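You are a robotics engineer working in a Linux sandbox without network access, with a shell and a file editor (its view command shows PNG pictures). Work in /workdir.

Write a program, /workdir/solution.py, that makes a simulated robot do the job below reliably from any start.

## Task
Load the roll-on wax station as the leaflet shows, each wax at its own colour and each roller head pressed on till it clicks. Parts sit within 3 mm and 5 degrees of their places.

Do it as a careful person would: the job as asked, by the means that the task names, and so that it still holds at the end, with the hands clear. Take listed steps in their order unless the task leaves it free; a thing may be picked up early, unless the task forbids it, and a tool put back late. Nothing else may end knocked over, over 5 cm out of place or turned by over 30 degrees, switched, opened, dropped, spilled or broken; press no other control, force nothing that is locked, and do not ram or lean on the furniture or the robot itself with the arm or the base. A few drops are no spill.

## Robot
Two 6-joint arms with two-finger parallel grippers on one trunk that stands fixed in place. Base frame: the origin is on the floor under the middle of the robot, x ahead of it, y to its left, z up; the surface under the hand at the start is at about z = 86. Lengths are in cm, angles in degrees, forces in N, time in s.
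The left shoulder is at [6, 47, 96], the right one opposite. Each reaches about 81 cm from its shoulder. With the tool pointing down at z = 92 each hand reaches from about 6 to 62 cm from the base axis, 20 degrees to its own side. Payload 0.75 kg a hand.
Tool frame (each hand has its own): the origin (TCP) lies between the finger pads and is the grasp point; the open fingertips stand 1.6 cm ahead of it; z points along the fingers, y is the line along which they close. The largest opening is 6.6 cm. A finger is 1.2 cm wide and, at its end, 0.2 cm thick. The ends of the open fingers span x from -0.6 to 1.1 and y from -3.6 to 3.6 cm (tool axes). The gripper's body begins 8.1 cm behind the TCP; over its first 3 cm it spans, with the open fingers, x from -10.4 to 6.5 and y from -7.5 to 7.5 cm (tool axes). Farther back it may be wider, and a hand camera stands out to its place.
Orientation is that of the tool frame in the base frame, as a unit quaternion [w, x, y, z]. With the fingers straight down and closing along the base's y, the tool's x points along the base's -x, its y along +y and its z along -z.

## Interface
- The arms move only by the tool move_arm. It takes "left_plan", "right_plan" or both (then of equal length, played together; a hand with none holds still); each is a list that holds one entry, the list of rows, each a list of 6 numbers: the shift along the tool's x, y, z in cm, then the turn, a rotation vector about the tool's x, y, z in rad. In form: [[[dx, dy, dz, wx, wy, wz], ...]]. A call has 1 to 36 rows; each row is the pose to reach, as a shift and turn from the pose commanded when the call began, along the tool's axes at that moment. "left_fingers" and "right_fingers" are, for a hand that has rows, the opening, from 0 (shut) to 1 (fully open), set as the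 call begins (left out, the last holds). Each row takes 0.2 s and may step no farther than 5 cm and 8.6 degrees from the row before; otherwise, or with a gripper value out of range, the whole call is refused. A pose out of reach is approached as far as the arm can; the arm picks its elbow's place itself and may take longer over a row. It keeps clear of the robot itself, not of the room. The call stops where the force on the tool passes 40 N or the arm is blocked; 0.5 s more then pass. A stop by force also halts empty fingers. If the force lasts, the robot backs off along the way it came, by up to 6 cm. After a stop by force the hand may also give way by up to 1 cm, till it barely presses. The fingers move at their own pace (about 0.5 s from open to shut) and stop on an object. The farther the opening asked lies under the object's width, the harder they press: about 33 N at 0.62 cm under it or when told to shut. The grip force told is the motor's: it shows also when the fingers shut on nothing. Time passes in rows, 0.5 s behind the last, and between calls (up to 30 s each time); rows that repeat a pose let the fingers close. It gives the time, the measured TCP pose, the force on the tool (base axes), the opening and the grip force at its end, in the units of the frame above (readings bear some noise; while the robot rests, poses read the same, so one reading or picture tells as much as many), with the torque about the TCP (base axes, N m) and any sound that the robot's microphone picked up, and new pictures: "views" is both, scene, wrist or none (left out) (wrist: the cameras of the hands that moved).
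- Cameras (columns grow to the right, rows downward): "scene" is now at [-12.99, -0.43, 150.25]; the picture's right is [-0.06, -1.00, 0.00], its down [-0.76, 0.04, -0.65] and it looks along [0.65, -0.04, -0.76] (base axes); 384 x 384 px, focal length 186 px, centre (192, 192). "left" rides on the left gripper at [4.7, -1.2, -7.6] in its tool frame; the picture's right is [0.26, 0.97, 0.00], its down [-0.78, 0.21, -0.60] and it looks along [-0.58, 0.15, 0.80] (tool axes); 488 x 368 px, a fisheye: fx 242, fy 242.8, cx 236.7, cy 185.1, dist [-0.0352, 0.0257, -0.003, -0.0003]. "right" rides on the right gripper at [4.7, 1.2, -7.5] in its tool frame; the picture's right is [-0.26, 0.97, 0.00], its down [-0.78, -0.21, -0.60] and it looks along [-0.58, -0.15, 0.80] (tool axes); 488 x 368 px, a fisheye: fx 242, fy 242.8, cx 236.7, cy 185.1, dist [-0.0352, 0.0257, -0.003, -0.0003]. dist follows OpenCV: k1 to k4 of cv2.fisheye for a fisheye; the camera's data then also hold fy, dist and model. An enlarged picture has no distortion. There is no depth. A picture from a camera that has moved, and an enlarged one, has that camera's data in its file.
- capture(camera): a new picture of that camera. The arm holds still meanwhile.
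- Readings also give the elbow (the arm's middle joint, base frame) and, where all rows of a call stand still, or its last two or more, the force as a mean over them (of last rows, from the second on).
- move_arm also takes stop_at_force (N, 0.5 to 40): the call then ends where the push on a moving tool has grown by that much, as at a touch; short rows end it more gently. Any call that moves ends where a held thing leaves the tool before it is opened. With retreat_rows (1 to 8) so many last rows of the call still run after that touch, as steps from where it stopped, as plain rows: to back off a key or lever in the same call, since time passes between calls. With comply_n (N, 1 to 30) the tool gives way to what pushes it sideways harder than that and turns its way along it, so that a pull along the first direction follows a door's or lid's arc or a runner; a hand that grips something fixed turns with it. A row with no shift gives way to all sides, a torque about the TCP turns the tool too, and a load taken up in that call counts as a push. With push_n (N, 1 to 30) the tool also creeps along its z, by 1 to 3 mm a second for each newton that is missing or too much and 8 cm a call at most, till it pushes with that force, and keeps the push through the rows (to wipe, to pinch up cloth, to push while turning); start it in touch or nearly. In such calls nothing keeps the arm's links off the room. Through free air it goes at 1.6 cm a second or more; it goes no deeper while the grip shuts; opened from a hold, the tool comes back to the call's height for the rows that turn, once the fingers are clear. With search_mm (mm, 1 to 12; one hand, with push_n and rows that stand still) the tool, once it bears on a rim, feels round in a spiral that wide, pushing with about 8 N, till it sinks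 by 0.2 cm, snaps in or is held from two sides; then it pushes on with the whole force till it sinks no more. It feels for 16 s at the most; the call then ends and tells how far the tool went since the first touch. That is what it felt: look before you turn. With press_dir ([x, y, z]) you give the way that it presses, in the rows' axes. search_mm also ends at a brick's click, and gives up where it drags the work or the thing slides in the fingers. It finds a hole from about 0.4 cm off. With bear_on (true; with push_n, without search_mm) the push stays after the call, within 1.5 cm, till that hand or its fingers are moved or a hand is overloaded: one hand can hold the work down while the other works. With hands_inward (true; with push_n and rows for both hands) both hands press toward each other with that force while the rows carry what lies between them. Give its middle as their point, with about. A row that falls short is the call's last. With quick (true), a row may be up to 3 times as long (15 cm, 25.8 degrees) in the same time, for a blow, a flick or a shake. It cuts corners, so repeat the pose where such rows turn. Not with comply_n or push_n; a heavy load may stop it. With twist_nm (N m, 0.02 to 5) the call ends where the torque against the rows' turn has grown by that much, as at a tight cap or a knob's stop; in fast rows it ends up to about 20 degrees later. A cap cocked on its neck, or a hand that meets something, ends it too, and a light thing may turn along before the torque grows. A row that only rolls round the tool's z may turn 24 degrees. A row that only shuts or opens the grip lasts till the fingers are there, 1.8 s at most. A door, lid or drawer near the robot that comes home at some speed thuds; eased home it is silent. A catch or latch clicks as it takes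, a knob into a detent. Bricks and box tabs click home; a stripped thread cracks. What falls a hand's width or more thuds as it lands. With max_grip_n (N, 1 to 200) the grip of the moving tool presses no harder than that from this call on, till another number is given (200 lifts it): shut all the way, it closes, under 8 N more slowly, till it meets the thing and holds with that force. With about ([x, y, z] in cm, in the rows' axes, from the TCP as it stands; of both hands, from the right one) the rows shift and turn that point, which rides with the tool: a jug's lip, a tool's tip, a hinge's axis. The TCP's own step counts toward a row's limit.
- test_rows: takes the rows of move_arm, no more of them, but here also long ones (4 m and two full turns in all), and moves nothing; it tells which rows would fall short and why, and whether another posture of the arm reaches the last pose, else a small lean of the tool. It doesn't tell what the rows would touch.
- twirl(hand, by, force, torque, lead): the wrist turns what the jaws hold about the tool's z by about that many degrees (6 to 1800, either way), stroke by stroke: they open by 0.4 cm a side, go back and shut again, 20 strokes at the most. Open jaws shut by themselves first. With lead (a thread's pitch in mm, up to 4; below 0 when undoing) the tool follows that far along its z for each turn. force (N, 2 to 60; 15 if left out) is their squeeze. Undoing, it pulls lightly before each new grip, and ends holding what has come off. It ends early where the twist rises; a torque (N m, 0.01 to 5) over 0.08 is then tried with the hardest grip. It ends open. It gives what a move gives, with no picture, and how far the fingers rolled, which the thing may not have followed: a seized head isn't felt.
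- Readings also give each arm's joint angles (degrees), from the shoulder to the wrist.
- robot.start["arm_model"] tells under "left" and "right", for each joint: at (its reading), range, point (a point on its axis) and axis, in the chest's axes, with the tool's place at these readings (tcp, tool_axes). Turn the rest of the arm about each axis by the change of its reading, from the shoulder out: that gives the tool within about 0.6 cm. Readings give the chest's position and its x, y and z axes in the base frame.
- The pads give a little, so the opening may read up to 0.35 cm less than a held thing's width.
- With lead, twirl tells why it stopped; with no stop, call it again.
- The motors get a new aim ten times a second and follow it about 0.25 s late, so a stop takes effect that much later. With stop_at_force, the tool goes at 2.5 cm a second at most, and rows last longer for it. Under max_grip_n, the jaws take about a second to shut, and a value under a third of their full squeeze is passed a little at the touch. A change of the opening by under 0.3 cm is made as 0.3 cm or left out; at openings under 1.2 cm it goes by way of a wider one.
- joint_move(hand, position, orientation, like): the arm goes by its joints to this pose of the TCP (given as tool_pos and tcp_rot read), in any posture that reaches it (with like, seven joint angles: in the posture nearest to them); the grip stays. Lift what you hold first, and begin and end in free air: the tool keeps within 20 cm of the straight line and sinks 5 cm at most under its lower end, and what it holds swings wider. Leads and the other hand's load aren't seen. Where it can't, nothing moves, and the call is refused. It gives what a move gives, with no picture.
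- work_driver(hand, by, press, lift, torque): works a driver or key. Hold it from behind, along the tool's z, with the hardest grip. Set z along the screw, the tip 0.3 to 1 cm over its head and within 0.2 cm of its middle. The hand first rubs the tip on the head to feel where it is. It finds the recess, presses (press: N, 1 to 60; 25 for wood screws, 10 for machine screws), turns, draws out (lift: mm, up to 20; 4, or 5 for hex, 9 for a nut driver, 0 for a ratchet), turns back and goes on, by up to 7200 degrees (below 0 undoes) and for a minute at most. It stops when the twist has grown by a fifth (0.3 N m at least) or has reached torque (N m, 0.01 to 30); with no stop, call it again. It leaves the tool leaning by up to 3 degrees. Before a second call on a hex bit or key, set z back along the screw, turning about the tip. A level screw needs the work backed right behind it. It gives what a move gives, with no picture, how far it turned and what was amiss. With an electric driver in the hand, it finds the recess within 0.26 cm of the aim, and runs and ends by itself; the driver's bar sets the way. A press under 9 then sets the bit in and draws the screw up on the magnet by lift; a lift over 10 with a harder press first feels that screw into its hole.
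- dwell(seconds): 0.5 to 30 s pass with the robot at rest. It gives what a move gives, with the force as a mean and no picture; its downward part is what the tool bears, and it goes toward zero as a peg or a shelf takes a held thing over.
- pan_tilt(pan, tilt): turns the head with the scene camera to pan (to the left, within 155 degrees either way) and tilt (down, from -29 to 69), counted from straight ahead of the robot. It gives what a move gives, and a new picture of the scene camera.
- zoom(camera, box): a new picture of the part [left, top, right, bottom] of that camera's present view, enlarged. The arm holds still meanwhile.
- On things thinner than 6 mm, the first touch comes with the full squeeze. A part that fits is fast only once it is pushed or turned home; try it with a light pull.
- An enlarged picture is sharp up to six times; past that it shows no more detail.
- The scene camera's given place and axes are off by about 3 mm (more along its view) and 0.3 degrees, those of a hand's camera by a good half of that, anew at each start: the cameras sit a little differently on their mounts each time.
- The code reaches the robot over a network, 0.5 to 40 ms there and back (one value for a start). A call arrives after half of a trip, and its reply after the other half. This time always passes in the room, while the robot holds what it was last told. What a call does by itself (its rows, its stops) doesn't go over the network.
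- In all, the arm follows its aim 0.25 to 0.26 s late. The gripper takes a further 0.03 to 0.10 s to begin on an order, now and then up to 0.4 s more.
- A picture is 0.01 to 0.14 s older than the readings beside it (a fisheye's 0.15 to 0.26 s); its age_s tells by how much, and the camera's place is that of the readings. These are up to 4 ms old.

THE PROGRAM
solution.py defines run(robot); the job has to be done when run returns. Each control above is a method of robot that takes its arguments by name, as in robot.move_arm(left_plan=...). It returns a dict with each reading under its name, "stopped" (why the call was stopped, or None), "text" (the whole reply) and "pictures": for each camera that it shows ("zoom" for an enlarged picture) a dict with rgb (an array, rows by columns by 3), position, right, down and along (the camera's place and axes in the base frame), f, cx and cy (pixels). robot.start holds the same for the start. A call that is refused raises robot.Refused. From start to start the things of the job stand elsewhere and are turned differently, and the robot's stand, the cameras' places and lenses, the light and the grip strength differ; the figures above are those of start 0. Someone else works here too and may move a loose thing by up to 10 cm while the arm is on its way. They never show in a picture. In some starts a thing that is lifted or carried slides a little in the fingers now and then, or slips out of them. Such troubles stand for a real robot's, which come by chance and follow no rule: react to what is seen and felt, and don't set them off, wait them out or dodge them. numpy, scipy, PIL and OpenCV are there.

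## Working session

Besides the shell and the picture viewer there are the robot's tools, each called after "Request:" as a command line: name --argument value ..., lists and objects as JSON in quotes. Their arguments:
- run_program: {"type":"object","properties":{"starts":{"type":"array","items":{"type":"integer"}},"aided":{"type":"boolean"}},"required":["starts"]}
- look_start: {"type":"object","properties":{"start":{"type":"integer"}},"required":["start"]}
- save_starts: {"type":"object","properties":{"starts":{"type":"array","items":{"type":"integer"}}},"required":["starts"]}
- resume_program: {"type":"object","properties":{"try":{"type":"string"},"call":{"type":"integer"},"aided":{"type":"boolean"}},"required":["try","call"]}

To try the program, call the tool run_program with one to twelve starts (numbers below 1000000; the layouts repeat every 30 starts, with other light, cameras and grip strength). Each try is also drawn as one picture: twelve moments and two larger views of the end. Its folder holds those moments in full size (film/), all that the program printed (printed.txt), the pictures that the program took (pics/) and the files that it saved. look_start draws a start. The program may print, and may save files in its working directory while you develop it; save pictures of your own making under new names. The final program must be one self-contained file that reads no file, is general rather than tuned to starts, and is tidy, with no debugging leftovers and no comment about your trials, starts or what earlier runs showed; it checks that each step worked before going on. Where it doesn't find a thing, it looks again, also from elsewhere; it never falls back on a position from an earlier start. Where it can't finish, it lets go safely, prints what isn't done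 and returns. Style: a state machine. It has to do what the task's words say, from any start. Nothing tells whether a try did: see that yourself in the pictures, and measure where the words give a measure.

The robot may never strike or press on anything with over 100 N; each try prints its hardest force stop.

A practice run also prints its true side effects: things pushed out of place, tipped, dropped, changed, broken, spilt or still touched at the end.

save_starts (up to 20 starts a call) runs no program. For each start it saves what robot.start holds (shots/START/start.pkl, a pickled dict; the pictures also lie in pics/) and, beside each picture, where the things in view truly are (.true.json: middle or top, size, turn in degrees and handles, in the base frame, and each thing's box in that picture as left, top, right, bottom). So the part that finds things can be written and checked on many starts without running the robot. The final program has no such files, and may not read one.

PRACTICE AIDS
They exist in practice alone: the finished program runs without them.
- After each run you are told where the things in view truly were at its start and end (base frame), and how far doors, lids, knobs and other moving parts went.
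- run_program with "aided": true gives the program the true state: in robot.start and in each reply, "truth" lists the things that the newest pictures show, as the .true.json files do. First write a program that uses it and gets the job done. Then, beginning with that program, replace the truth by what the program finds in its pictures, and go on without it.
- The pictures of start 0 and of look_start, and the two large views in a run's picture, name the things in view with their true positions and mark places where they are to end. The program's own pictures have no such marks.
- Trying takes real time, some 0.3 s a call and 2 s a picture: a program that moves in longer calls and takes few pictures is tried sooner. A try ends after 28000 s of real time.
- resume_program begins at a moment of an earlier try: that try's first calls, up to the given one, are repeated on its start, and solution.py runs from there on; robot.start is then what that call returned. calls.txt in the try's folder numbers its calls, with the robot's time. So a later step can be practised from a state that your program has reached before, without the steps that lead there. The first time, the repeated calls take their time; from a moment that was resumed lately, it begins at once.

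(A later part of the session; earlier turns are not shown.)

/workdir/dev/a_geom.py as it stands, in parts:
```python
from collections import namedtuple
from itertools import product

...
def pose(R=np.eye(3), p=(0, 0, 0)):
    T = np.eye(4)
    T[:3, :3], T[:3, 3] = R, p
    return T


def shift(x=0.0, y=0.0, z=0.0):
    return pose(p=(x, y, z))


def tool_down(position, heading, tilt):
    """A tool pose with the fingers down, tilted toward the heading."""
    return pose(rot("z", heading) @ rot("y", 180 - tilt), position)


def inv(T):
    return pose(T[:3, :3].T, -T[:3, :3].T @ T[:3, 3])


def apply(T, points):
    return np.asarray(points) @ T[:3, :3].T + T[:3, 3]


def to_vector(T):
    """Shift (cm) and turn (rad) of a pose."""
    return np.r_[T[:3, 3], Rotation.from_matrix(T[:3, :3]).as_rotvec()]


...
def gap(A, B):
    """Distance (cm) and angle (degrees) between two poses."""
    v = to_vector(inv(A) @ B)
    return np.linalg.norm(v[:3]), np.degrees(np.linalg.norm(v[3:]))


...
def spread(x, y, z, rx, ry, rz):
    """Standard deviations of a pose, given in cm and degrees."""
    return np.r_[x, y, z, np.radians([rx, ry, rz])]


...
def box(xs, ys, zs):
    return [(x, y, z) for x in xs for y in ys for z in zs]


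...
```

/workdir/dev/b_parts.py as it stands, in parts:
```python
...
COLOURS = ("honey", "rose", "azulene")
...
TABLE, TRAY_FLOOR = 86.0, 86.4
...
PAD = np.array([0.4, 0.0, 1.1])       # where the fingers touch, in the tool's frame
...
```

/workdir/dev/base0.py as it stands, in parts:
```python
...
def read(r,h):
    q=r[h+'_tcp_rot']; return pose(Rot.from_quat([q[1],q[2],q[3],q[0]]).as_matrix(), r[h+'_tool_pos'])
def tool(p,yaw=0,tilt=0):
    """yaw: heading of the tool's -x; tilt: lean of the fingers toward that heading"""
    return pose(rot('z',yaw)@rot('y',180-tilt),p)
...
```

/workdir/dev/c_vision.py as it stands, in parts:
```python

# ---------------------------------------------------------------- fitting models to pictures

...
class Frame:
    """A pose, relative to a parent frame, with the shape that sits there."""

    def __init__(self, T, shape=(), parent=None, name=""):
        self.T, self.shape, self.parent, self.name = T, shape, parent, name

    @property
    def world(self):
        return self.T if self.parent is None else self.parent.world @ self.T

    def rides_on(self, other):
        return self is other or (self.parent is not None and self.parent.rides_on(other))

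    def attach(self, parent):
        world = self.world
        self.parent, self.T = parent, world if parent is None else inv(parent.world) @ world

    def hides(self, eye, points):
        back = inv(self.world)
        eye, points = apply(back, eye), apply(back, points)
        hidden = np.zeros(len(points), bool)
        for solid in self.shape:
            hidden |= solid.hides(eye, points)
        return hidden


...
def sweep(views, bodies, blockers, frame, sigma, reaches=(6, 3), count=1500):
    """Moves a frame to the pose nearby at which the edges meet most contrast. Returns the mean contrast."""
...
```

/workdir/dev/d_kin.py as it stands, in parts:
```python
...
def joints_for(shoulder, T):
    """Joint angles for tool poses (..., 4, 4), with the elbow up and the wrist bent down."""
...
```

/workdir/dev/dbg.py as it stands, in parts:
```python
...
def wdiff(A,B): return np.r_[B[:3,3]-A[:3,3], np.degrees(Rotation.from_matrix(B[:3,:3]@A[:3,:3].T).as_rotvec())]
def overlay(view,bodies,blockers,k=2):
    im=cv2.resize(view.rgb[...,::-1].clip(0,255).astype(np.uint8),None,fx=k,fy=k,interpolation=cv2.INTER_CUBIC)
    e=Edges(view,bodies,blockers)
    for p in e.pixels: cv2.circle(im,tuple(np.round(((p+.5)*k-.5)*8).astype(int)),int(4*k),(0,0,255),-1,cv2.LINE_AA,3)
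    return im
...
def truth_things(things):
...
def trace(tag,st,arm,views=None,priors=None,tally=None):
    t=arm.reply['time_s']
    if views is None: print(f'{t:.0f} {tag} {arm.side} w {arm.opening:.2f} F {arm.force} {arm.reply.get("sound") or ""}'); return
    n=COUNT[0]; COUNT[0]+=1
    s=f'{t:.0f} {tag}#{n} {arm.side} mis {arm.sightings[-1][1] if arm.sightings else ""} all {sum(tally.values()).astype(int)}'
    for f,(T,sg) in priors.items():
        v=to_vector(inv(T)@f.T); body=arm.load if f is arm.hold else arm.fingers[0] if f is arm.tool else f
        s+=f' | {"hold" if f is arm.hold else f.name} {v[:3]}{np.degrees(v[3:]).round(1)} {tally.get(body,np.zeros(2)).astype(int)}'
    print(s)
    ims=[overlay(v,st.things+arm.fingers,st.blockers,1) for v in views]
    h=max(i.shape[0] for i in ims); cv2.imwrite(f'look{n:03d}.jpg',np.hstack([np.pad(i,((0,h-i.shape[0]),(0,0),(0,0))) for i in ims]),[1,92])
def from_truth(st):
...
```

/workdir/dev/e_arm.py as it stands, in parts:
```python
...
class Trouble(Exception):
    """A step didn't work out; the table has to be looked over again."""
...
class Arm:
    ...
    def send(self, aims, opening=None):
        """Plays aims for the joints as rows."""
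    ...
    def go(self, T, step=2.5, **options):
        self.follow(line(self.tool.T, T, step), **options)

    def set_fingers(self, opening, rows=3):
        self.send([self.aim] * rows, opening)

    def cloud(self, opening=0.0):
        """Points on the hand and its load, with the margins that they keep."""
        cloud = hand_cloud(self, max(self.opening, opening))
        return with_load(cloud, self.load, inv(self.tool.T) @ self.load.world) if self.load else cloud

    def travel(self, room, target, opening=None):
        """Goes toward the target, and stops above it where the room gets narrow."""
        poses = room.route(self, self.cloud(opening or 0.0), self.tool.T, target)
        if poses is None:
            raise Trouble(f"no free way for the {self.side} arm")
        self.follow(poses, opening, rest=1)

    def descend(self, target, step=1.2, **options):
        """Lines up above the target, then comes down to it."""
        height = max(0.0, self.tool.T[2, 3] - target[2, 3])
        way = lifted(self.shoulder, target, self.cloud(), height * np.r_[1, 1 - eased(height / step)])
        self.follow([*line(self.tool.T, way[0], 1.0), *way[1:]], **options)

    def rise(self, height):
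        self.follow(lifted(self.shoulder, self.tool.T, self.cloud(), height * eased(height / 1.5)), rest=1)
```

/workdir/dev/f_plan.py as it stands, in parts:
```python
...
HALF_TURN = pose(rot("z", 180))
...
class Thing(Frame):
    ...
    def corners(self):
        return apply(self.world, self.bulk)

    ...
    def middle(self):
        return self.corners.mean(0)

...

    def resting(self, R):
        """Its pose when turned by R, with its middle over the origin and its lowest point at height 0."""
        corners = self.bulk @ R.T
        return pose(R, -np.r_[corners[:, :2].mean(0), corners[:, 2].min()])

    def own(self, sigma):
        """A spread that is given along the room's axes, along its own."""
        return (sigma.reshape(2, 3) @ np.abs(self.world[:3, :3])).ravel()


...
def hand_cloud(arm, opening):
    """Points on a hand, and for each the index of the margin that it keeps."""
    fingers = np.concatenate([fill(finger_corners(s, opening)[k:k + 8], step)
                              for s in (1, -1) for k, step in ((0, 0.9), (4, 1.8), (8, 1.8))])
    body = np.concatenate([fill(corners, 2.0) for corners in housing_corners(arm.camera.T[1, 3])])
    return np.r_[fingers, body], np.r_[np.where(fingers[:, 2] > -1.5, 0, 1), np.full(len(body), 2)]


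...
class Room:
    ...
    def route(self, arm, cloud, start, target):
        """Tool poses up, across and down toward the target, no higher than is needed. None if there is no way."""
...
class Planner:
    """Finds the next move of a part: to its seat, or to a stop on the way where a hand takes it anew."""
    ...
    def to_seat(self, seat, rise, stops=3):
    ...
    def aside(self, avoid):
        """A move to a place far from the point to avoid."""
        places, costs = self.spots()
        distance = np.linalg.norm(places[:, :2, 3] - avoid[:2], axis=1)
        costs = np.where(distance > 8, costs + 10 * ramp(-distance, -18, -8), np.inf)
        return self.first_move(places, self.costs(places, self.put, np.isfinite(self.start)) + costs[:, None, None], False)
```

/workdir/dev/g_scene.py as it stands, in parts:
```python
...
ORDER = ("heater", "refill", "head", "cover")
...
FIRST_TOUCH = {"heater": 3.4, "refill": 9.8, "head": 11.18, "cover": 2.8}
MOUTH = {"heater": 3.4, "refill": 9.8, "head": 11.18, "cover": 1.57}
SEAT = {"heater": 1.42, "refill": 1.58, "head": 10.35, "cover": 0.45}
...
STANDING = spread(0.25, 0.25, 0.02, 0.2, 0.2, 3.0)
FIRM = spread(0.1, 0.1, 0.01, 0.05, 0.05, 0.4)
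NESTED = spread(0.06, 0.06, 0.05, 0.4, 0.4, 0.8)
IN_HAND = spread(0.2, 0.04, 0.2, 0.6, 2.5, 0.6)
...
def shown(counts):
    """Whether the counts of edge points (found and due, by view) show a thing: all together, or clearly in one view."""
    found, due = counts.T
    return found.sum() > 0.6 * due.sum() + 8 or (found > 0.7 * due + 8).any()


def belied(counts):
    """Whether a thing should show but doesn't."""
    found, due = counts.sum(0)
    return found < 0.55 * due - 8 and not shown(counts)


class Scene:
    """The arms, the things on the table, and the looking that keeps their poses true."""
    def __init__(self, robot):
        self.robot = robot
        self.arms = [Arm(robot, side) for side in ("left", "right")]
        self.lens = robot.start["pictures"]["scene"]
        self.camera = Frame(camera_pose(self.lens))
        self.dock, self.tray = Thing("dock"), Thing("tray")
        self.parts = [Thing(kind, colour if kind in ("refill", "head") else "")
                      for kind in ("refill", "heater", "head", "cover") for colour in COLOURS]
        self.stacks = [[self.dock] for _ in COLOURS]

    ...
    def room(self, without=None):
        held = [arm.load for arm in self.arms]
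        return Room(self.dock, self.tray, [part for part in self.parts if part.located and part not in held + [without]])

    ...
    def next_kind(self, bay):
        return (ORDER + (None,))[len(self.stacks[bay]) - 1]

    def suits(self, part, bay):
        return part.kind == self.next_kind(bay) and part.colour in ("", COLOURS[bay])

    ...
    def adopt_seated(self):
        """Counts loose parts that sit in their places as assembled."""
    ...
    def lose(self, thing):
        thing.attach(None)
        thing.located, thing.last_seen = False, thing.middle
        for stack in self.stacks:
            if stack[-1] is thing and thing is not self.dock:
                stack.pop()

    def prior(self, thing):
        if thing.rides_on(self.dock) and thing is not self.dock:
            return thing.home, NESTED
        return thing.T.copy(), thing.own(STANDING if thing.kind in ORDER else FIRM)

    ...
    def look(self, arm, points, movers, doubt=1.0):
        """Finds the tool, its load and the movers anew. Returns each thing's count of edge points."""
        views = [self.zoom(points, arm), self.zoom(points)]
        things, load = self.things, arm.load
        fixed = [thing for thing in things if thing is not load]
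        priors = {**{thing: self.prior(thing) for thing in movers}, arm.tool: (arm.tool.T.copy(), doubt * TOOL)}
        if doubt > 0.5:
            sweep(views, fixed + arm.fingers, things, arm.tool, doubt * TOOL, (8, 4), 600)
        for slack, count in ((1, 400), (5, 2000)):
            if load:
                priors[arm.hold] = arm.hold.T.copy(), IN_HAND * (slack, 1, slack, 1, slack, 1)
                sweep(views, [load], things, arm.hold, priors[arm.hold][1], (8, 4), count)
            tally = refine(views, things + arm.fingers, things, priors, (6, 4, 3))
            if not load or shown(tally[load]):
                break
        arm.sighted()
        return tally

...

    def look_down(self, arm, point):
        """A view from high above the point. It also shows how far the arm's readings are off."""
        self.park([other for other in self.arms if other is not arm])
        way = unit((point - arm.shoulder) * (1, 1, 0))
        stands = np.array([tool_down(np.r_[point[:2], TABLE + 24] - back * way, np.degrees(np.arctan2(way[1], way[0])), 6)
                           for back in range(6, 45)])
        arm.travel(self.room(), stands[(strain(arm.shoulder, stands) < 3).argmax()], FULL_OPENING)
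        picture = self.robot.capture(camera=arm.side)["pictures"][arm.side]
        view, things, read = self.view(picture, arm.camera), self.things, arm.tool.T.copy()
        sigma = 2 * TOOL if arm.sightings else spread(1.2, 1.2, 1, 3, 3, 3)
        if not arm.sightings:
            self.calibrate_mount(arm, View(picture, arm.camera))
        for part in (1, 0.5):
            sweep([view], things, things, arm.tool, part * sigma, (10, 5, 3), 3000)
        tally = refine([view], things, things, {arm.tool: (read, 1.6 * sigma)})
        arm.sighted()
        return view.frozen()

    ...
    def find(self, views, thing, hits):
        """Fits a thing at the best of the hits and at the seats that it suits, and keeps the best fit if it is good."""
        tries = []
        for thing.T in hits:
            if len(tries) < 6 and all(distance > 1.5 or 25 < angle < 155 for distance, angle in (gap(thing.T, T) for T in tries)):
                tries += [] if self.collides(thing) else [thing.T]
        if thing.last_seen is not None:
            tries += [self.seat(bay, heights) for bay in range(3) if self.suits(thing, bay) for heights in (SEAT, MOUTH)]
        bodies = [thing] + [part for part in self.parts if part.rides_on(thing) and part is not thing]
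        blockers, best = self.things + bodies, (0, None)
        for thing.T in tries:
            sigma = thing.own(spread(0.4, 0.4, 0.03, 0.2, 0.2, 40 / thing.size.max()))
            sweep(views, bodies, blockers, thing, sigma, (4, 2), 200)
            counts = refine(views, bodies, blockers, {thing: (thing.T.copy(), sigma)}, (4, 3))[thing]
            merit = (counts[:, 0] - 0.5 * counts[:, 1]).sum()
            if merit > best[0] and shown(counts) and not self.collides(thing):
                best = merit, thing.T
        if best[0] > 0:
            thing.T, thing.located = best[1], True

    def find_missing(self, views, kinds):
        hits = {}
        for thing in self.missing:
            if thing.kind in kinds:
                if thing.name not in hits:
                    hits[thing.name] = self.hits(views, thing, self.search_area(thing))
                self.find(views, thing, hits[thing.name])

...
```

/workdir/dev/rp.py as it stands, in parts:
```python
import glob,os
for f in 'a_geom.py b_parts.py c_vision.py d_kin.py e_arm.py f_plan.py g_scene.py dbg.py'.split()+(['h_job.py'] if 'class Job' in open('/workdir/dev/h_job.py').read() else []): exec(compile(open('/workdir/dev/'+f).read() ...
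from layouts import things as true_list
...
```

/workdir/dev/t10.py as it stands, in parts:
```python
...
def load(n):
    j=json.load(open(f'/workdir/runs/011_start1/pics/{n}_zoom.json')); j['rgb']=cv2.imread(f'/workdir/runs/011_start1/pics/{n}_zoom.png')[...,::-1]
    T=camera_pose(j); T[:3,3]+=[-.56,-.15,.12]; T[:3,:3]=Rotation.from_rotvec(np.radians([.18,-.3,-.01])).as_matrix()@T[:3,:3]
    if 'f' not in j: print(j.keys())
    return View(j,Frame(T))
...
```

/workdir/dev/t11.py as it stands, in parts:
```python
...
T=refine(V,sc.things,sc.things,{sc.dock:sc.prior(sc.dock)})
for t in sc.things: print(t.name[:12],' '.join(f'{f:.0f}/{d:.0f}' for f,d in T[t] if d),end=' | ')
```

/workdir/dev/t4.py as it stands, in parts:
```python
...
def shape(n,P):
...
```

View /workdir/v/a.png

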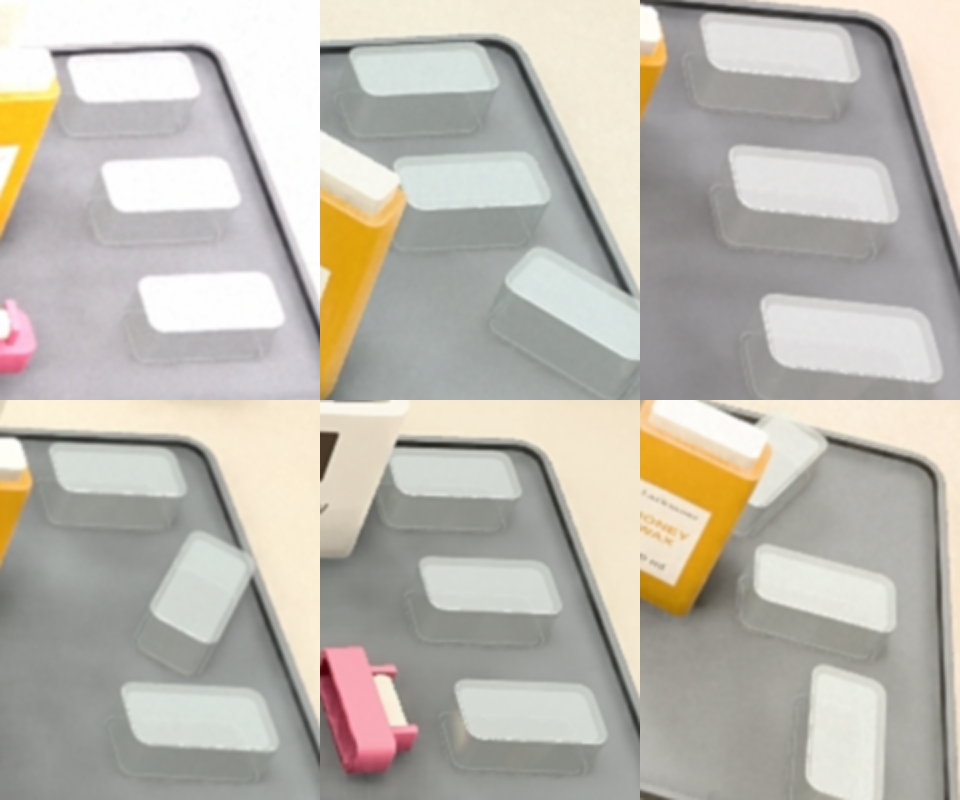

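```bash
cd /workdir/dev; python3 - <<'E'
def sub(f,a,b,n=1):
    s=open(f).read(); assert s.count(a)>=1,(f,a); open(f,'w').write(s.replace(a,b,n))
sub('a_geom.py','from itertools','from enum import Enum, auto\nfrom itertools')
sub('g_scene.py','merit = (counts[:, 0] - 0.5 * counts[:, 1]).sum()','merit = np.maximum(counts[:, 0] - 0.5 * counts[:, 1], -0.1 * counts[:, 1]).sum()')
sub('g_scene.py','''            sigma = thing.own(spread(0.4, 0.4, 0.03, 0.2, 0.2, 40 / thing.size.max()))
''','''            sigma = thing.own(SETTLING if thing.raised else spread(0.4, 0.4, 0.03, 0.2, 0.2, 40 / thing.size.max()))
''')
sub('g_scene.py','''        return thing.T.copy(), thing.own(STANDING if thing.kind in ORDER else FIRM)''','''        return thing.T.copy(), thing.own(SETTLING if thing.raised else STANDING if thing.kind in ORDER else FIRM)''')
sub('g_scene.py','''NESTED = ''','''SETTLING = spread(0.2, 0.2, 0.4, 0.8, 0.8, 2.0)
NESTED = ''')
sub('f_plan.py','''    def resting(self, R):''','''    @property
    def raised(self):
        return self.corners[:, 2].min() > TRAY_FLOOR + 0.5

    def resting(self, R):''')
sub('g_scene.py','''        for slack, count in''','''        for part in set(movers) & set(self.loose):
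            sweep(views, [part], things, part, priors[part][1], (8, 4), 300)
        for slack, count in''')
sub('g_scene.py','''        self.lens = robot.start["pictures"]["scene"]
''','''        self.lens = robot.pan_tilt(pan=4, tilt=40)["pictures"]["scene"]
''')
sub('e_arm.py','''    def set_fingers(''','''    def steer(self, T):
        """Adds what the tool misses a pose by to its aim. In contact, that builds up the push."""
        self.send([self.aim + joints_for(self.shoulder, T) - joints_for(self.shoulder, self.tool.T)])

    def tool_for(self, T):
        """The tool's pose that brings its load to T."""
        return T @ inv(self.load.world) @ self.tool.T

    def set_fingers(''')
sub('e_arm.py','''    def cloud(self''','''    def take(self, part):
        """Counts a part as held; the closing fingers have centred and squared it."""
        relative = inv(self.tool.T) @ part.world
        across = relative[:3, np.abs(relative[1, :3]).argmax()]
        square = Rotation.align_vectors([[0, np.sign(across[1]), 0]], [across])[0].as_matrix()
        self.hold.T = shift(*PAD)
        part.parent, part.T, self.load = self.hold, pose(square) @ shift(*-PAD) @ relative, part
        part.T[1, 3] = 0.0

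    def cloud(self''')
E
cat > h_job.py <<'E'


# ---------------------------------------------------------------- the job

MOST_MOVES, MOST_TROUBLES, MOST_SEARCHES = 70, 20, 2
PRESS_LIMIT = 33.0      # N, as read


class State(Enum):
    SEARCH = auto()     # find what is missing
    CHECK = auto()      # see that all is where it was
    PLAN = auto()       # choose the next move
    PICK = auto()       # grip the part
    SET_DOWN = auto()   # stand it on the tray, to be taken anew
    ENTER = auto()      # bring it into the mouth of its seat
    LOWER = auto()      # let it down into the seat
    PRESS = auto()      # press a head home
    RELEASE = auto()    # let go, and see how it sits
    RECOVER = auto()    # get clear after a trouble
    FINISH = auto()     # take the hands away and report
    DONE = auto()


class Job:
    def __init__(self, robot):
        self.robot, self.scene = robot, Scene(robot)
        self.move = self.bay = None
        self.moves = self.troubles = self.searches = 0

    def run(self):
        handlers = {State.SEARCH: self.search, State.CHECK: self.check, State.PLAN: self.plan, State.PICK: self.pick,
                    State.SET_DOWN: self.set_down, State.ENTER: self.enter, State.LOWER: self.lower,
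                    State.PRESS: self.press, State.RELEASE: self.release, State.RECOVER: self.recover,
                    State.FINISH: self.finish}
        state = State.SEARCH
        while state is not State.DONE:
            try:
                state = handlers[state]()
            except (Trouble, self.robot.Refused) as trouble:
                print(f"{state.name}: {trouble}")
                self.troubles += 1
                state = State.RECOVER if self.troubles < MOST_TROUBLES else State.FINISH

    # ---- deciding

    def search(self):
        self.searches += 1
        self.scene.search()
        return State.PLAN

    def check(self):
        return State.PLAN if self.scene.check() else State.SEARCH

    def plan(self):
        scene = self.scene
        if scene.dock.located and scene.tray.located:
            scene.adopt_seated()
            if all(scene.next_kind(bay) is None for bay in range(3)) or self.moves >= MOST_MOVES:
                return State.FINISH
            due = ORDER[min(map(len, scene.stacks)) - 1]
            complete = not any(part.kind == due or part.last_seen is not None for part in scene.missing)
            if (complete or self.searches >= MOST_SEARCHES) and self.choose_move(due):
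                self.moves += 1
                return State.PICK
        return State.SEARCH if self.searches < MOST_SEARCHES else State.FINISH

    def choose_move(self, kind):
        """Fills the bays from the far side of the left arm, which keeps its hand clear of the finished ones."""
        scene = self.scene
        bays = sorted((bay for bay in range(3) if scene.next_kind(bay) == kind), key=lambda bay: scene.seat(bay)[1, 3])
        wanted = []
        for self.bay in bays:
            seat = scene.seat(self.bay)
            squatters = [part for part in scene.loose if part.raised and np.linalg.norm((part.middle - seat[:3, 3])[:2]) < 4]
            for part in squatters or sorted(scene.loose, key=lambda part: -part.middle[1]):
                if scene.suits(part, self.bay):
                    wanted.append(part)
                    self.move = Planner(scene, part).to_seat(seat, MOUTH[kind] - SEAT[kind] + 2)
                else:
                    self.move = Planner(scene, part).aside(seat[:3, 3]) if squatters else None
                if self.move:
                    return True
        for part in wanted[:1]:
            for neighbour in sorted(scene.loose, key=lambda other: np.linalg.norm(other.middle - part.middle))[1:4]:
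                self.move = Planner(scene, neighbour).aside(part.middle)
                if self.move:
                    return True
        return False

    # ---- taking and setting down

    def pick(self):
        scene, (_, arm, part, grip, _, final) = self.scene, self.move
        scene.park([other for other in scene.arms if other is not arm])
        if not arm.sightings:
            scene.look_down(arm, part.middle)
        above = shift(z=part.corners[:, 2].max() + 1.6 - apply(part.world @ grip.take, PAD)[2])
        arm.travel(scene.room(), above @ part.world @ grip.take, grip.opening)
        for doubt in (1.0, 0.6, 0.4):
            if not shown(scene.look(arm, part.corners, [part], doubt)[part]):
                scene.lose(part)
                raise Trouble(f"the {part.name} isn't where it was")
            off = (arm.tool.T - above @ part.world @ grip.take)[:3, 3]
            if np.linalg.norm(off[:2]) < 0.8 and off[2] < 3.0:
                break
            arm.descend(above @ part.world @ grip.take, rest=1)
        target = part.world @ grip.take
        arm.descend(target)
        for _ in range(3):
            if gap(arm.tool.T, target)[0] > 0.2:
                arm.go(target, 1.0)
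        arm.set_fingers(0.0, 5)
        if abs(arm.opening - grip.width + 0.1) > 0.45:
            scene.lose(part)
            raise Trouble(f"missed the {part.name}")
        arm.take(part)
        if not final:
            return State.SET_DOWN
        return self.onward() if self.entered() else State.ENTER

    def set_down(self):
        scene, (_, arm, part, grip, goal, _) = self.scene, self.move
        held = goal @ grip.put @ inv(grip.take)
        held[2, 3] += apply(goal, part.bulk)[:, 2].min() - apply(held, part.bulk)[:, 2].min()
        arm.travel(scene.room(), arm.tool_for(shift(z=1.5) @ held))
        for doubt in (1.0, 0.4):
            self.look_at_load(np.r_[part.corners, apply(held, part.bulk)], [], doubt)
            far = part.world[2, 3] - held[2, 3] > 5
            arm.descend(arm.tool_for(shift(z=1.0) @ held), rest=1)
            if not far:
                break
        arm.go(arm.tool_for(shift(z=-0.1) @ held), 0.5, free=False)
        self.let_go(shift(*(part.world - held)[:2, 3]) @ goal)
        return State.CHECK

    def look_at_load(self, points, movers, doubt):
        arm, part = self.move.arm, self.move.part
        tally = self.scene.look(arm, points, movers, doubt)
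        if belied(tally[part]):
            raise Trouble(f"the {part.name} has shifted in the fingers")
        return tally

    def let_go(self, landed):
        """Opens the fingers, lifts the hand, and sees where the part has come to rest."""
        scene, arm, part = self.scene, self.move.arm, self.move.part
        arm.set_fingers(self.move.grip.opening, 4)
        part.parent, part.T, arm.load = None, landed, None
        arm.rise(max(1.0, part.corners[:, 2].max() + 2.2 - apply(arm.tool.T, PAD)[2]))
        if not shown(scene.look(arm, part.corners, [part], 0.6)[part]):
            scene.lose(part)
        self.searches = 0

    # ---- assembling

    def over_seat(self, heights, above=0.0):
        """The pose of the part on the axis of its seat."""
        T = shift(z=above) @ self.scene.seat(self.bay, heights)
        return T if T[:3, 0] @ self.move.goal[:3, 0] > 0 else T @ HALF_TURN

    def off_seat(self, heights):
        return (self.move.part.world - self.over_seat(heights))[:3, 3]

    def entered(self):
        off = self.off_seat(MOUTH)
        return off[2] < -0.2 and np.linalg.norm(off[:2]) < 0.5 and self.move.part.upright

    def onward(self):
        return State.PRESS if self.move.part.kind == "head" else State.LOWER

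    def look_at_seat(self, doubt):
        stack, near = self.scene.stacks[self.bay], box((-3, 3), (-2, 2), (-1, 3))
        points = np.r_[apply(self.over_seat(MOUTH, -3), near)[1::2], apply(self.move.part.world, near)]
        tally = self.look_at_load(points, {stack[0], stack[:3][-1]}, doubt)
        if belied(tally[stack[0]]):
            raise Trouble("the dock isn't where it was")

    def enter(self):
        arm, part = self.move.arm, self.move.part
        if np.linalg.norm(self.off_seat(MOUTH)[:2]) > 0.5:
            arm.travel(self.scene.room(), arm.tool_for(self.over_seat(FIRST_TOUCH, 1.5)))
            self.look_at_seat(1.0)
        for attempt in range(8):
            arm.descend(arm.tool_for(self.over_seat(MOUTH if attempt else FIRST_TOUCH, 0.6)), 0.9, rest=1)
            self.look_at_seat(0.4)
            for _ in range(5):
                arm.go(arm.tool_for(self.over_seat(MOUTH, 0.3)), 0.4)
                if np.abs(self.off_seat(MOUTH)[:2]).max() < 0.04:
                    break
            arm.go(arm.tool_for(self.over_seat(MOUTH, -0.45)), 0.3, free=False)
            for _ in range(3):
                if not self.entered():
                    arm.steer(arm.tool_for(self.over_seat(MOUTH, self.off_seat(MOUTH)[2] - 0.2)))
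            if self.entered():
                return self.onward()
        raise Trouble(f"the {part.name} doesn't go in")

    def lower(self):
        arm = self.move.arm
        for above, step in ((4.0, 1.2), (0.6, 1.2), (-0.15, 0.5)):
            if self.off_seat(SEAT)[2] > above + 0.7 * (above > 0):
                arm.go(arm.tool_for(self.over_seat(SEAT, above)), step, free=False)
        return State.RELEASE

    def press(self):
        """Builds up the push in small steps that keep the head on the refill's axis, till it has snapped home."""
        arm = self.move.arm
        for _ in range(3):
            for _ in range(22):
                height = self.off_seat(SEAT)[2]
                if arm.force[2] > PRESS_LIMIT or height < -0.03 and arm.force[2] > 20:
                    break
                arm.steer(arm.tool_for(self.over_seat(SEAT, height - 0.2)))
            arm.go(arm.tool_for(self.over_seat(SEAT, self.off_seat(SEAT)[2] + 0.05)), free=False)
            self.look_at_seat(0.4)
            if self.off_seat(SEAT)[2] < 0.2:
                return State.RELEASE
            if not self.entered():
                break
        raise Trouble(f"the {self.move.part.name} doesn't click home")

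    def release(self):
        pressed = self.move.part.kind == "head"
        self.let_go(self.over_seat(SEAT, pressed * self.off_seat(SEAT)[2]))
        return State.CHECK

    # ---- troubles, and the end

    def recover(self):
        scene = self.scene
        if self.move is None:
            return State.SEARCH
        arm, part = self.move.arm, self.move.part
        arm.set_fingers(None, 2)
        if arm.load and arm.opening < 0.6:
            scene.lose(part)
            arm.load = None
        if arm.load:
            if self.move.final and self.entered():
                return State.RELEASE
            arm.rise(3.0)
            self.move = Planner(scene, part).aside(scene.dock.middle) or self.move
            return State.SET_DOWN
        if arm.opening > 0.6:
            arm.set_fingers(self.move.grip.opening, 4)
        arm.rise(4.0)
        scene.park(scene.arms)
        self.searches = 0
        return State.CHECK

    def finish(self):
        scene = self.scene
        scene.park(scene.arms)
        undone = [f"{colour} {kind}" for colour, stack in zip(COLOURS, scene.stacks) for kind in ORDER[len(stack) - 1:]]
        print("Not done: " + ", ".join(undone) if undone else "The wax station is loaded.")
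        return State.DONE


def run(robot):
    Job(robot).run()
E
cat > dbg2.py <<'E'
import traceback,builtins
TR=open('trace.txt','w'); NOW=[0,time.time()]
def tr(*a): print(f'{NOW[0]:.0f}',*a,file=TR,flush=True)
def cs(c): return '+'.join(f'{f:.0f}/{d:.0f}' for f,d in c)
class Rec:
    def __init__(s,robot): s.r=robot; s.start=robot.start; s.Refused=robot.Refused; s.log=[('start',s.strip(robot.start))]; s.keys=set(s.start)
    def strip(s,r): return {k:({c:{a:b for a,b in p.items() if a!='rgb'} for c,p in v.items()} if k=='pictures' else v) for k,v in r.items()}
    def __getattr__(s,n):
        def f(**k):
            r=getattr(s.r,n)(**k); s.log.append((n,s.strip(r))); NOW[0]=r.get('time_s',NOW[0])
            new={k:v for k,v in r.items() if k not in s.keys and 'joints allow' not in k and k not in('stopped','text')}
            if new or r.get('stopped'): tr('REPLY',len(s.log)-1,r.get('stopped'),new)
            return r
        return f
    def save(s): pickle.dump(s.log,open('log.pkl','wb'))
LAST={}; LASTS={}
_refine=refine
def refine(views,bodies,blockers,priors,*a):
    t=_refine(views,bodies,blockers,priors,*a); LAST.update(views=views,priors=priors,tally=t); return t
def wrap(cls,name,after):
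    f=getattr(cls,name)
    def g(self,*a,**k):
        r=f(self,*a,**k); after(self,r,*a,**k); return r
    setattr(cls,name,g)
def save_views(sc,views,tag):
    n=COUNT[0]; COUNT[0]+=1
    ims=[overlay(v,sc.things,sc.things,1) for v in views]; h=max(i.shape[0] for i in ims)
    cv2.imwrite(f'look{n:03d}.jpg',np.hstack([np.pad(i,((0,h-i.shape[0]),(0,0),(0,0))) for i in ims]),[1,88]); return f'{tag}#{n}'
def a_look(sc,t,arm,points,movers,doubt=1):
    s=f"  {save_views(sc,LAST['views'],'look')} {arm.side[0]} mis {arm.sightings[-1][1].round(1)} all {cs(sum(t.values()))}"
    for f,(T,sg) in LAST['priors'].items():
        v=to_vector(inv(T)@f.T); body=arm.load if f is arm.hold else arm.fingers[0] if f is arm.tool else f
        s+=f' | {"hold" if f is arm.hold else "tool" if f is arm.tool else f.kind} {v[:3]}{np.degrees(v[3:]).round(1)} {cs(t[body]) if body in t else ""}'
    s+=''.join(f' BELIED {b.name} {cs(t[b])}' for b in sc.things if belied(t[b]) and b.kind!='tray' and b.home is None)
    tr(s)
wrap(Scene,'look',a_look)
wrap(Scene,'look_down',lambda sc,v,arm,p:tr(' ',save_views(sc,[v],'down'),arm.side,arm.sightings[-1][1].round(1),cs(sum(LAST['tally'].values()))))
wrap(Scene,'check',lambda sc,ok:tr(' ',save_views(sc,LAST['views'],'check'),ok,' '.join(f"{b.name[:1]}{b.kind[:4]}:{c.sum(0)[0]:.0f}/{c.sum(0)[1]:.0f}" for b,c in LAST['tally'].items() if c.sum(0)[0]<.7*c.sum(0)[1])))
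wrap(Scene,'find_missing',lambda sc,r,views,kinds:tr(' ',save_views(sc,views,'find'),kinds,'missing',[t.name for t in sc.missing if t.kind in kinds]))
wrap(Scene,'lose',lambda sc,r,t:tr('  LOST',t.name,t.last_seen))
def a_find(sc,r,views,t,hits):
    if t.located and t.last_seen is not None: tr('  FOUND',t.name,t.middle,'up',t.world[2,:3])
wrap(Scene,'find',a_find)
JOB=[None]
def a_contact(tag):
    def f(arm,r,*a,**k):
        j=JOB[0]
        if arm.load and j.move.final and (tag=='steer' or k.get('free') is False):
            tr('   ',tag,wdiff(j.over_seat(MOUTH),arm.load.world),'F',arm.force,'w',arm.opening)
    return f
wrap(Arm,'go',a_contact('go')); wrap(Arm,'steer',a_contact('steer'))
def a_choose(j,ok,kind):
    m=j.move
    if ok: tr('MOVE',m.part.name,m.part.middle,m.arm.side,'final' if m.final else 'to',m.goal[:3,3],f'tilt {np.degrees(np.arcsin(-(m.part.world@m.grip.take)[2,0])):.0f} w {m.grip.width} cost {m.cost:.1f} call {len(j.robot.log)-1} real {time.time()-NOW[1]:.0f}')
wrap(Job,'choose_move',a_choose)
def state_logger(name):
    f=getattr(Job,name)
    def g(self):
        tr(name.upper())
        try: return f(self)
        except Exception as e: tr('TROUBLE',repr(e)); raise
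    setattr(Job,name,g)
for n in 'search pick set_down enter lower press release recover finish'.split(): state_logger(n)
def run(robot):
    robot=Rec(robot)
    try:
        JOB[0]=Job(robot); JOB[0].run()
    finally: robot.save(); print(f'real {time.time()-NOW[1]:.0f} s, moves {JOB[0].moves}, troubles {JOB[0].troubles}')
E
cat > ../mkd.sh <<'E'
#!/bin/sh
cd /workdir; ./mk.sh a_geom.py b_parts.py c_vision.py d_kin.py e_arm.py f_plan.py g_scene.py h_job.py dbg.py dbg2.py "$@"
E
chmod +x ../mkd.sh; ../mkd.sh
cat > p1.py <<'E'
exec(open('rp.py').read())
class R:
    def __init__(s,n): s.start=pickle.load(open(f'/workdir/shots/{n}/start.pkl','rb'))
    def pan_tilt(s,**k): return s.start
for s in map(int,sys.argv[1:]):
    j=Job(R(s)); sc=j.scene; B=truth_things(true_list(s))
    for t in sc.missing:
        b=[b for b in B if b.name==t.name][0]; B.remove(b); t.T=b.T; t.located=True
    out=[]; t0=time.time()
    while j.plan() is State.PICK:
        m=j.move; p=m.part; kind=p.kind; tl=np.degrees(np.arcsin(-(p.T@m.grip.take)[2,0])); arm=m.arm
        out.append(f"{kind[:2] if kind!='head' else 'hd'}{m.arm.side[0].upper()}{tl:.0f}{'w' if m.grip.width>4 else ''}:{m.cost:.0f}"+('' if m.final else f'>({m.goal[0,3]:.0f},{m.goal[1,3]:.0f}{"T" if m.goal[2,3]<86.3 else ""})'))
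        park=tool_down((24, 38 if arm.side == "left" else -38, TABLE + 31), 0, 0); cl=hand_cloud(arm,m.grip.opening)
        if sc.room().route(arm,cl,park,shift(z=3)@p.T@m.grip.take) is None: out.append('!in')
        p.T=m.goal.copy()
        if sc.room().route(arm,cl,shift(z=3)@p.T@m.grip.put,park) is None: out.append('!out')
    print(s,[len(k) for k in sc.stacks],len(out),f'{time.time()-t0:.0f}s',' '.join(out),flush=True)
E
export OMP_NUM_THREADS=1 OPENBLAS_NUM_THREADS=1; (python3 p1.py 0 1 2 > /tmp/a.txt 2>&1 &  python3 p1.py 14 19 11 > /tmp/b.txt 2>&1; wait); cat /tmp/a.txt /tmp/b.txt
```

```text
0 [5, 5, 5] 23 8s heR30:12>(34,4T) heL30:0 heR30:13>(34,4T) heL10:1 heR30:12>(34,4T) heL20:1 reR20:8>(41,-10) reL40:3 reR40:8>(41,-6) reL30:2 reR30:12>(34,4T) reL10:3 hdL30:3 hdR40w:12>(36,-6) hdL20:3 hdR40w:12>(36,-6) hdL20:4 coR20:6>(36,-6) coL30:1 coR20w:6>(36,-6) coL30:0 coR20:8>(36,-6) coL20:3
1 [5, 5, 5] 18 19s heL30:2 heL40:6 heR50:13>(47,6) heL30:1 reR20:6>(38,-2) reL30:1 reL20:0 reR30:6>(38,1) reL30:1 hdL20:2 hdL30:4 hdL30:2 coR20:5>(34,1) coL20:0 coR20:5>(34,1) coL20:0 coR20:5>(34,1) coL20:0
2 [5, 5, 5] 21 17s heL40:3 heR40:14>(36,13T) heL20:0 heR40:11>(36,13T) heL20:0 reR30w:8>(43,-7) reL40:2 reL30:1 reR30w:9>(38,-2) reL20:3 hdR50w:12>(40,-2) hdL30:2 hdR40w:11>(36,3) hdL20:2 hdL30:3 coR10:6>(36,-2) coL30:1 coR20:6>(38,-2) coL30:0 coR10:7>(36,-2) coL20:1
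14 [5, 5, 5] 18 31s heL20:1 heR40:12>(28,-7) heL30:1 heL40:7 reL40:3 reL20:0 reL20:1 hdL20:2 hdR40w:11>(29,-2) hdL20:2 hdL-30w:11>(28,13) hdL20:2 coR20:5>(29,-2) coL20:0 coR10:5>(26,-4) coL20:0 coR20:5>(26,-4) coL20:0
19 [5, 5, 5] 15 15s heL20:0 heL30:2 heL30:2 reL30:1 reL20:0 reL20:1 hdL20:2 hdR-30w:14>(26,-3) hdL20:2 hdL-30w:9>(28,12) hdL20:2 coL40:3 coL40:6 coR20:5>(31,-1) coL20:0
11 [5, 5, 5] 20 18s heL40:3 heR30:12>(39,-8) heL30:6 heR30:11>(39,-8) heL30:6 reR20:6>(27,-15) reL40:2 reL30:1 reL40:6 hdL40w:12>(38,-0) hdL30:2 hdR-30w:12>(27,-10) hdL30:2 hdL20:2 coR20:5>(29,-3) coL20:0 coR20:5>(29,-3) coL20:0 coR20:5>(29,-3) coL20:0
```

```bash
cd /workdir; ls; ls dev; cat mk.sh mkd.sh; wc -l dev/*.py; ls runs
```

```text
__pycache__
dev
layouts.py
mk.sh
mkd.sh
pics
runs
shots
solution.py
start0
tools.py
v
P.pkl
a_geom.py
b_parts.py
base0.py
c_vision.py
d_kin.py
dbg.py
dbg2.py
e_arm.py
exp_common.py
f_plan.py
g_scene.py
grip0.py
h_job.py
old
p1.py
p2.py
rp.py
t1.py
t10.py
t11.py
t12.py
t2.py
t3.pkl
t3.py
t4.pkl
t4.py
t5.py
t6.py
t7.py
t8.py
t9.py
x1.py
x2.py
x3.py
x4.py
#!/bin/sh
# usage: mk.sh files...   (concatenates dev pieces into solution.py)
cd /workdir/dev; cat "$@" | grep -v '^from tools import' > ../solution.py; python3 -m py_compile ../solution.py
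#!/bin/sh
cd /workdir; ./mk.sh a_geom.py b_parts.py c_vision.py d_kin.py e_arm.py f_plan.py g_scene.py h_job.py dbg.py dbg2.py "$@"
   184 dev/a_geom.py
    74 dev/b_parts.py
    31 dev/base0.py
   251 dev/c_vision.py
    63 dev/d_kin.py
    43 dev/dbg.py
    68 dev/dbg2.py
   169 dev/e_arm.py
    21 dev/exp_common.py
   251 dev/f_plan.py
   289 dev/g_scene.py
     6 dev/grip0.py
   259 dev/h_job.py
    17 dev/p1.py
     9 dev/p2.py
    34 dev/rp.py
    18 dev/t1.py
    16 dev/t10.py
    12 dev/t11.py
    13 dev/t12.py
    10 dev/t2.py
    31 dev/t3.py
    79 dev/t4.py
    16 dev/t5.py
     8 dev/t6.py
    17 dev/t7.py
    27 dev/t8.py
     9 dev/t9.py
    34 dev/x1.py
    12 dev/x2.py
    50 dev/x3.py
    12 dev/x4.py
  2133 total
002_start1
003_start0
004_start0
005_start0
006_start0
007_start3
008_start3
008_start5
009_start5
010_start3
011_start1
012_start5
013_start0
013_start11
013_start14
013_start4
013_start5
013_start9
```

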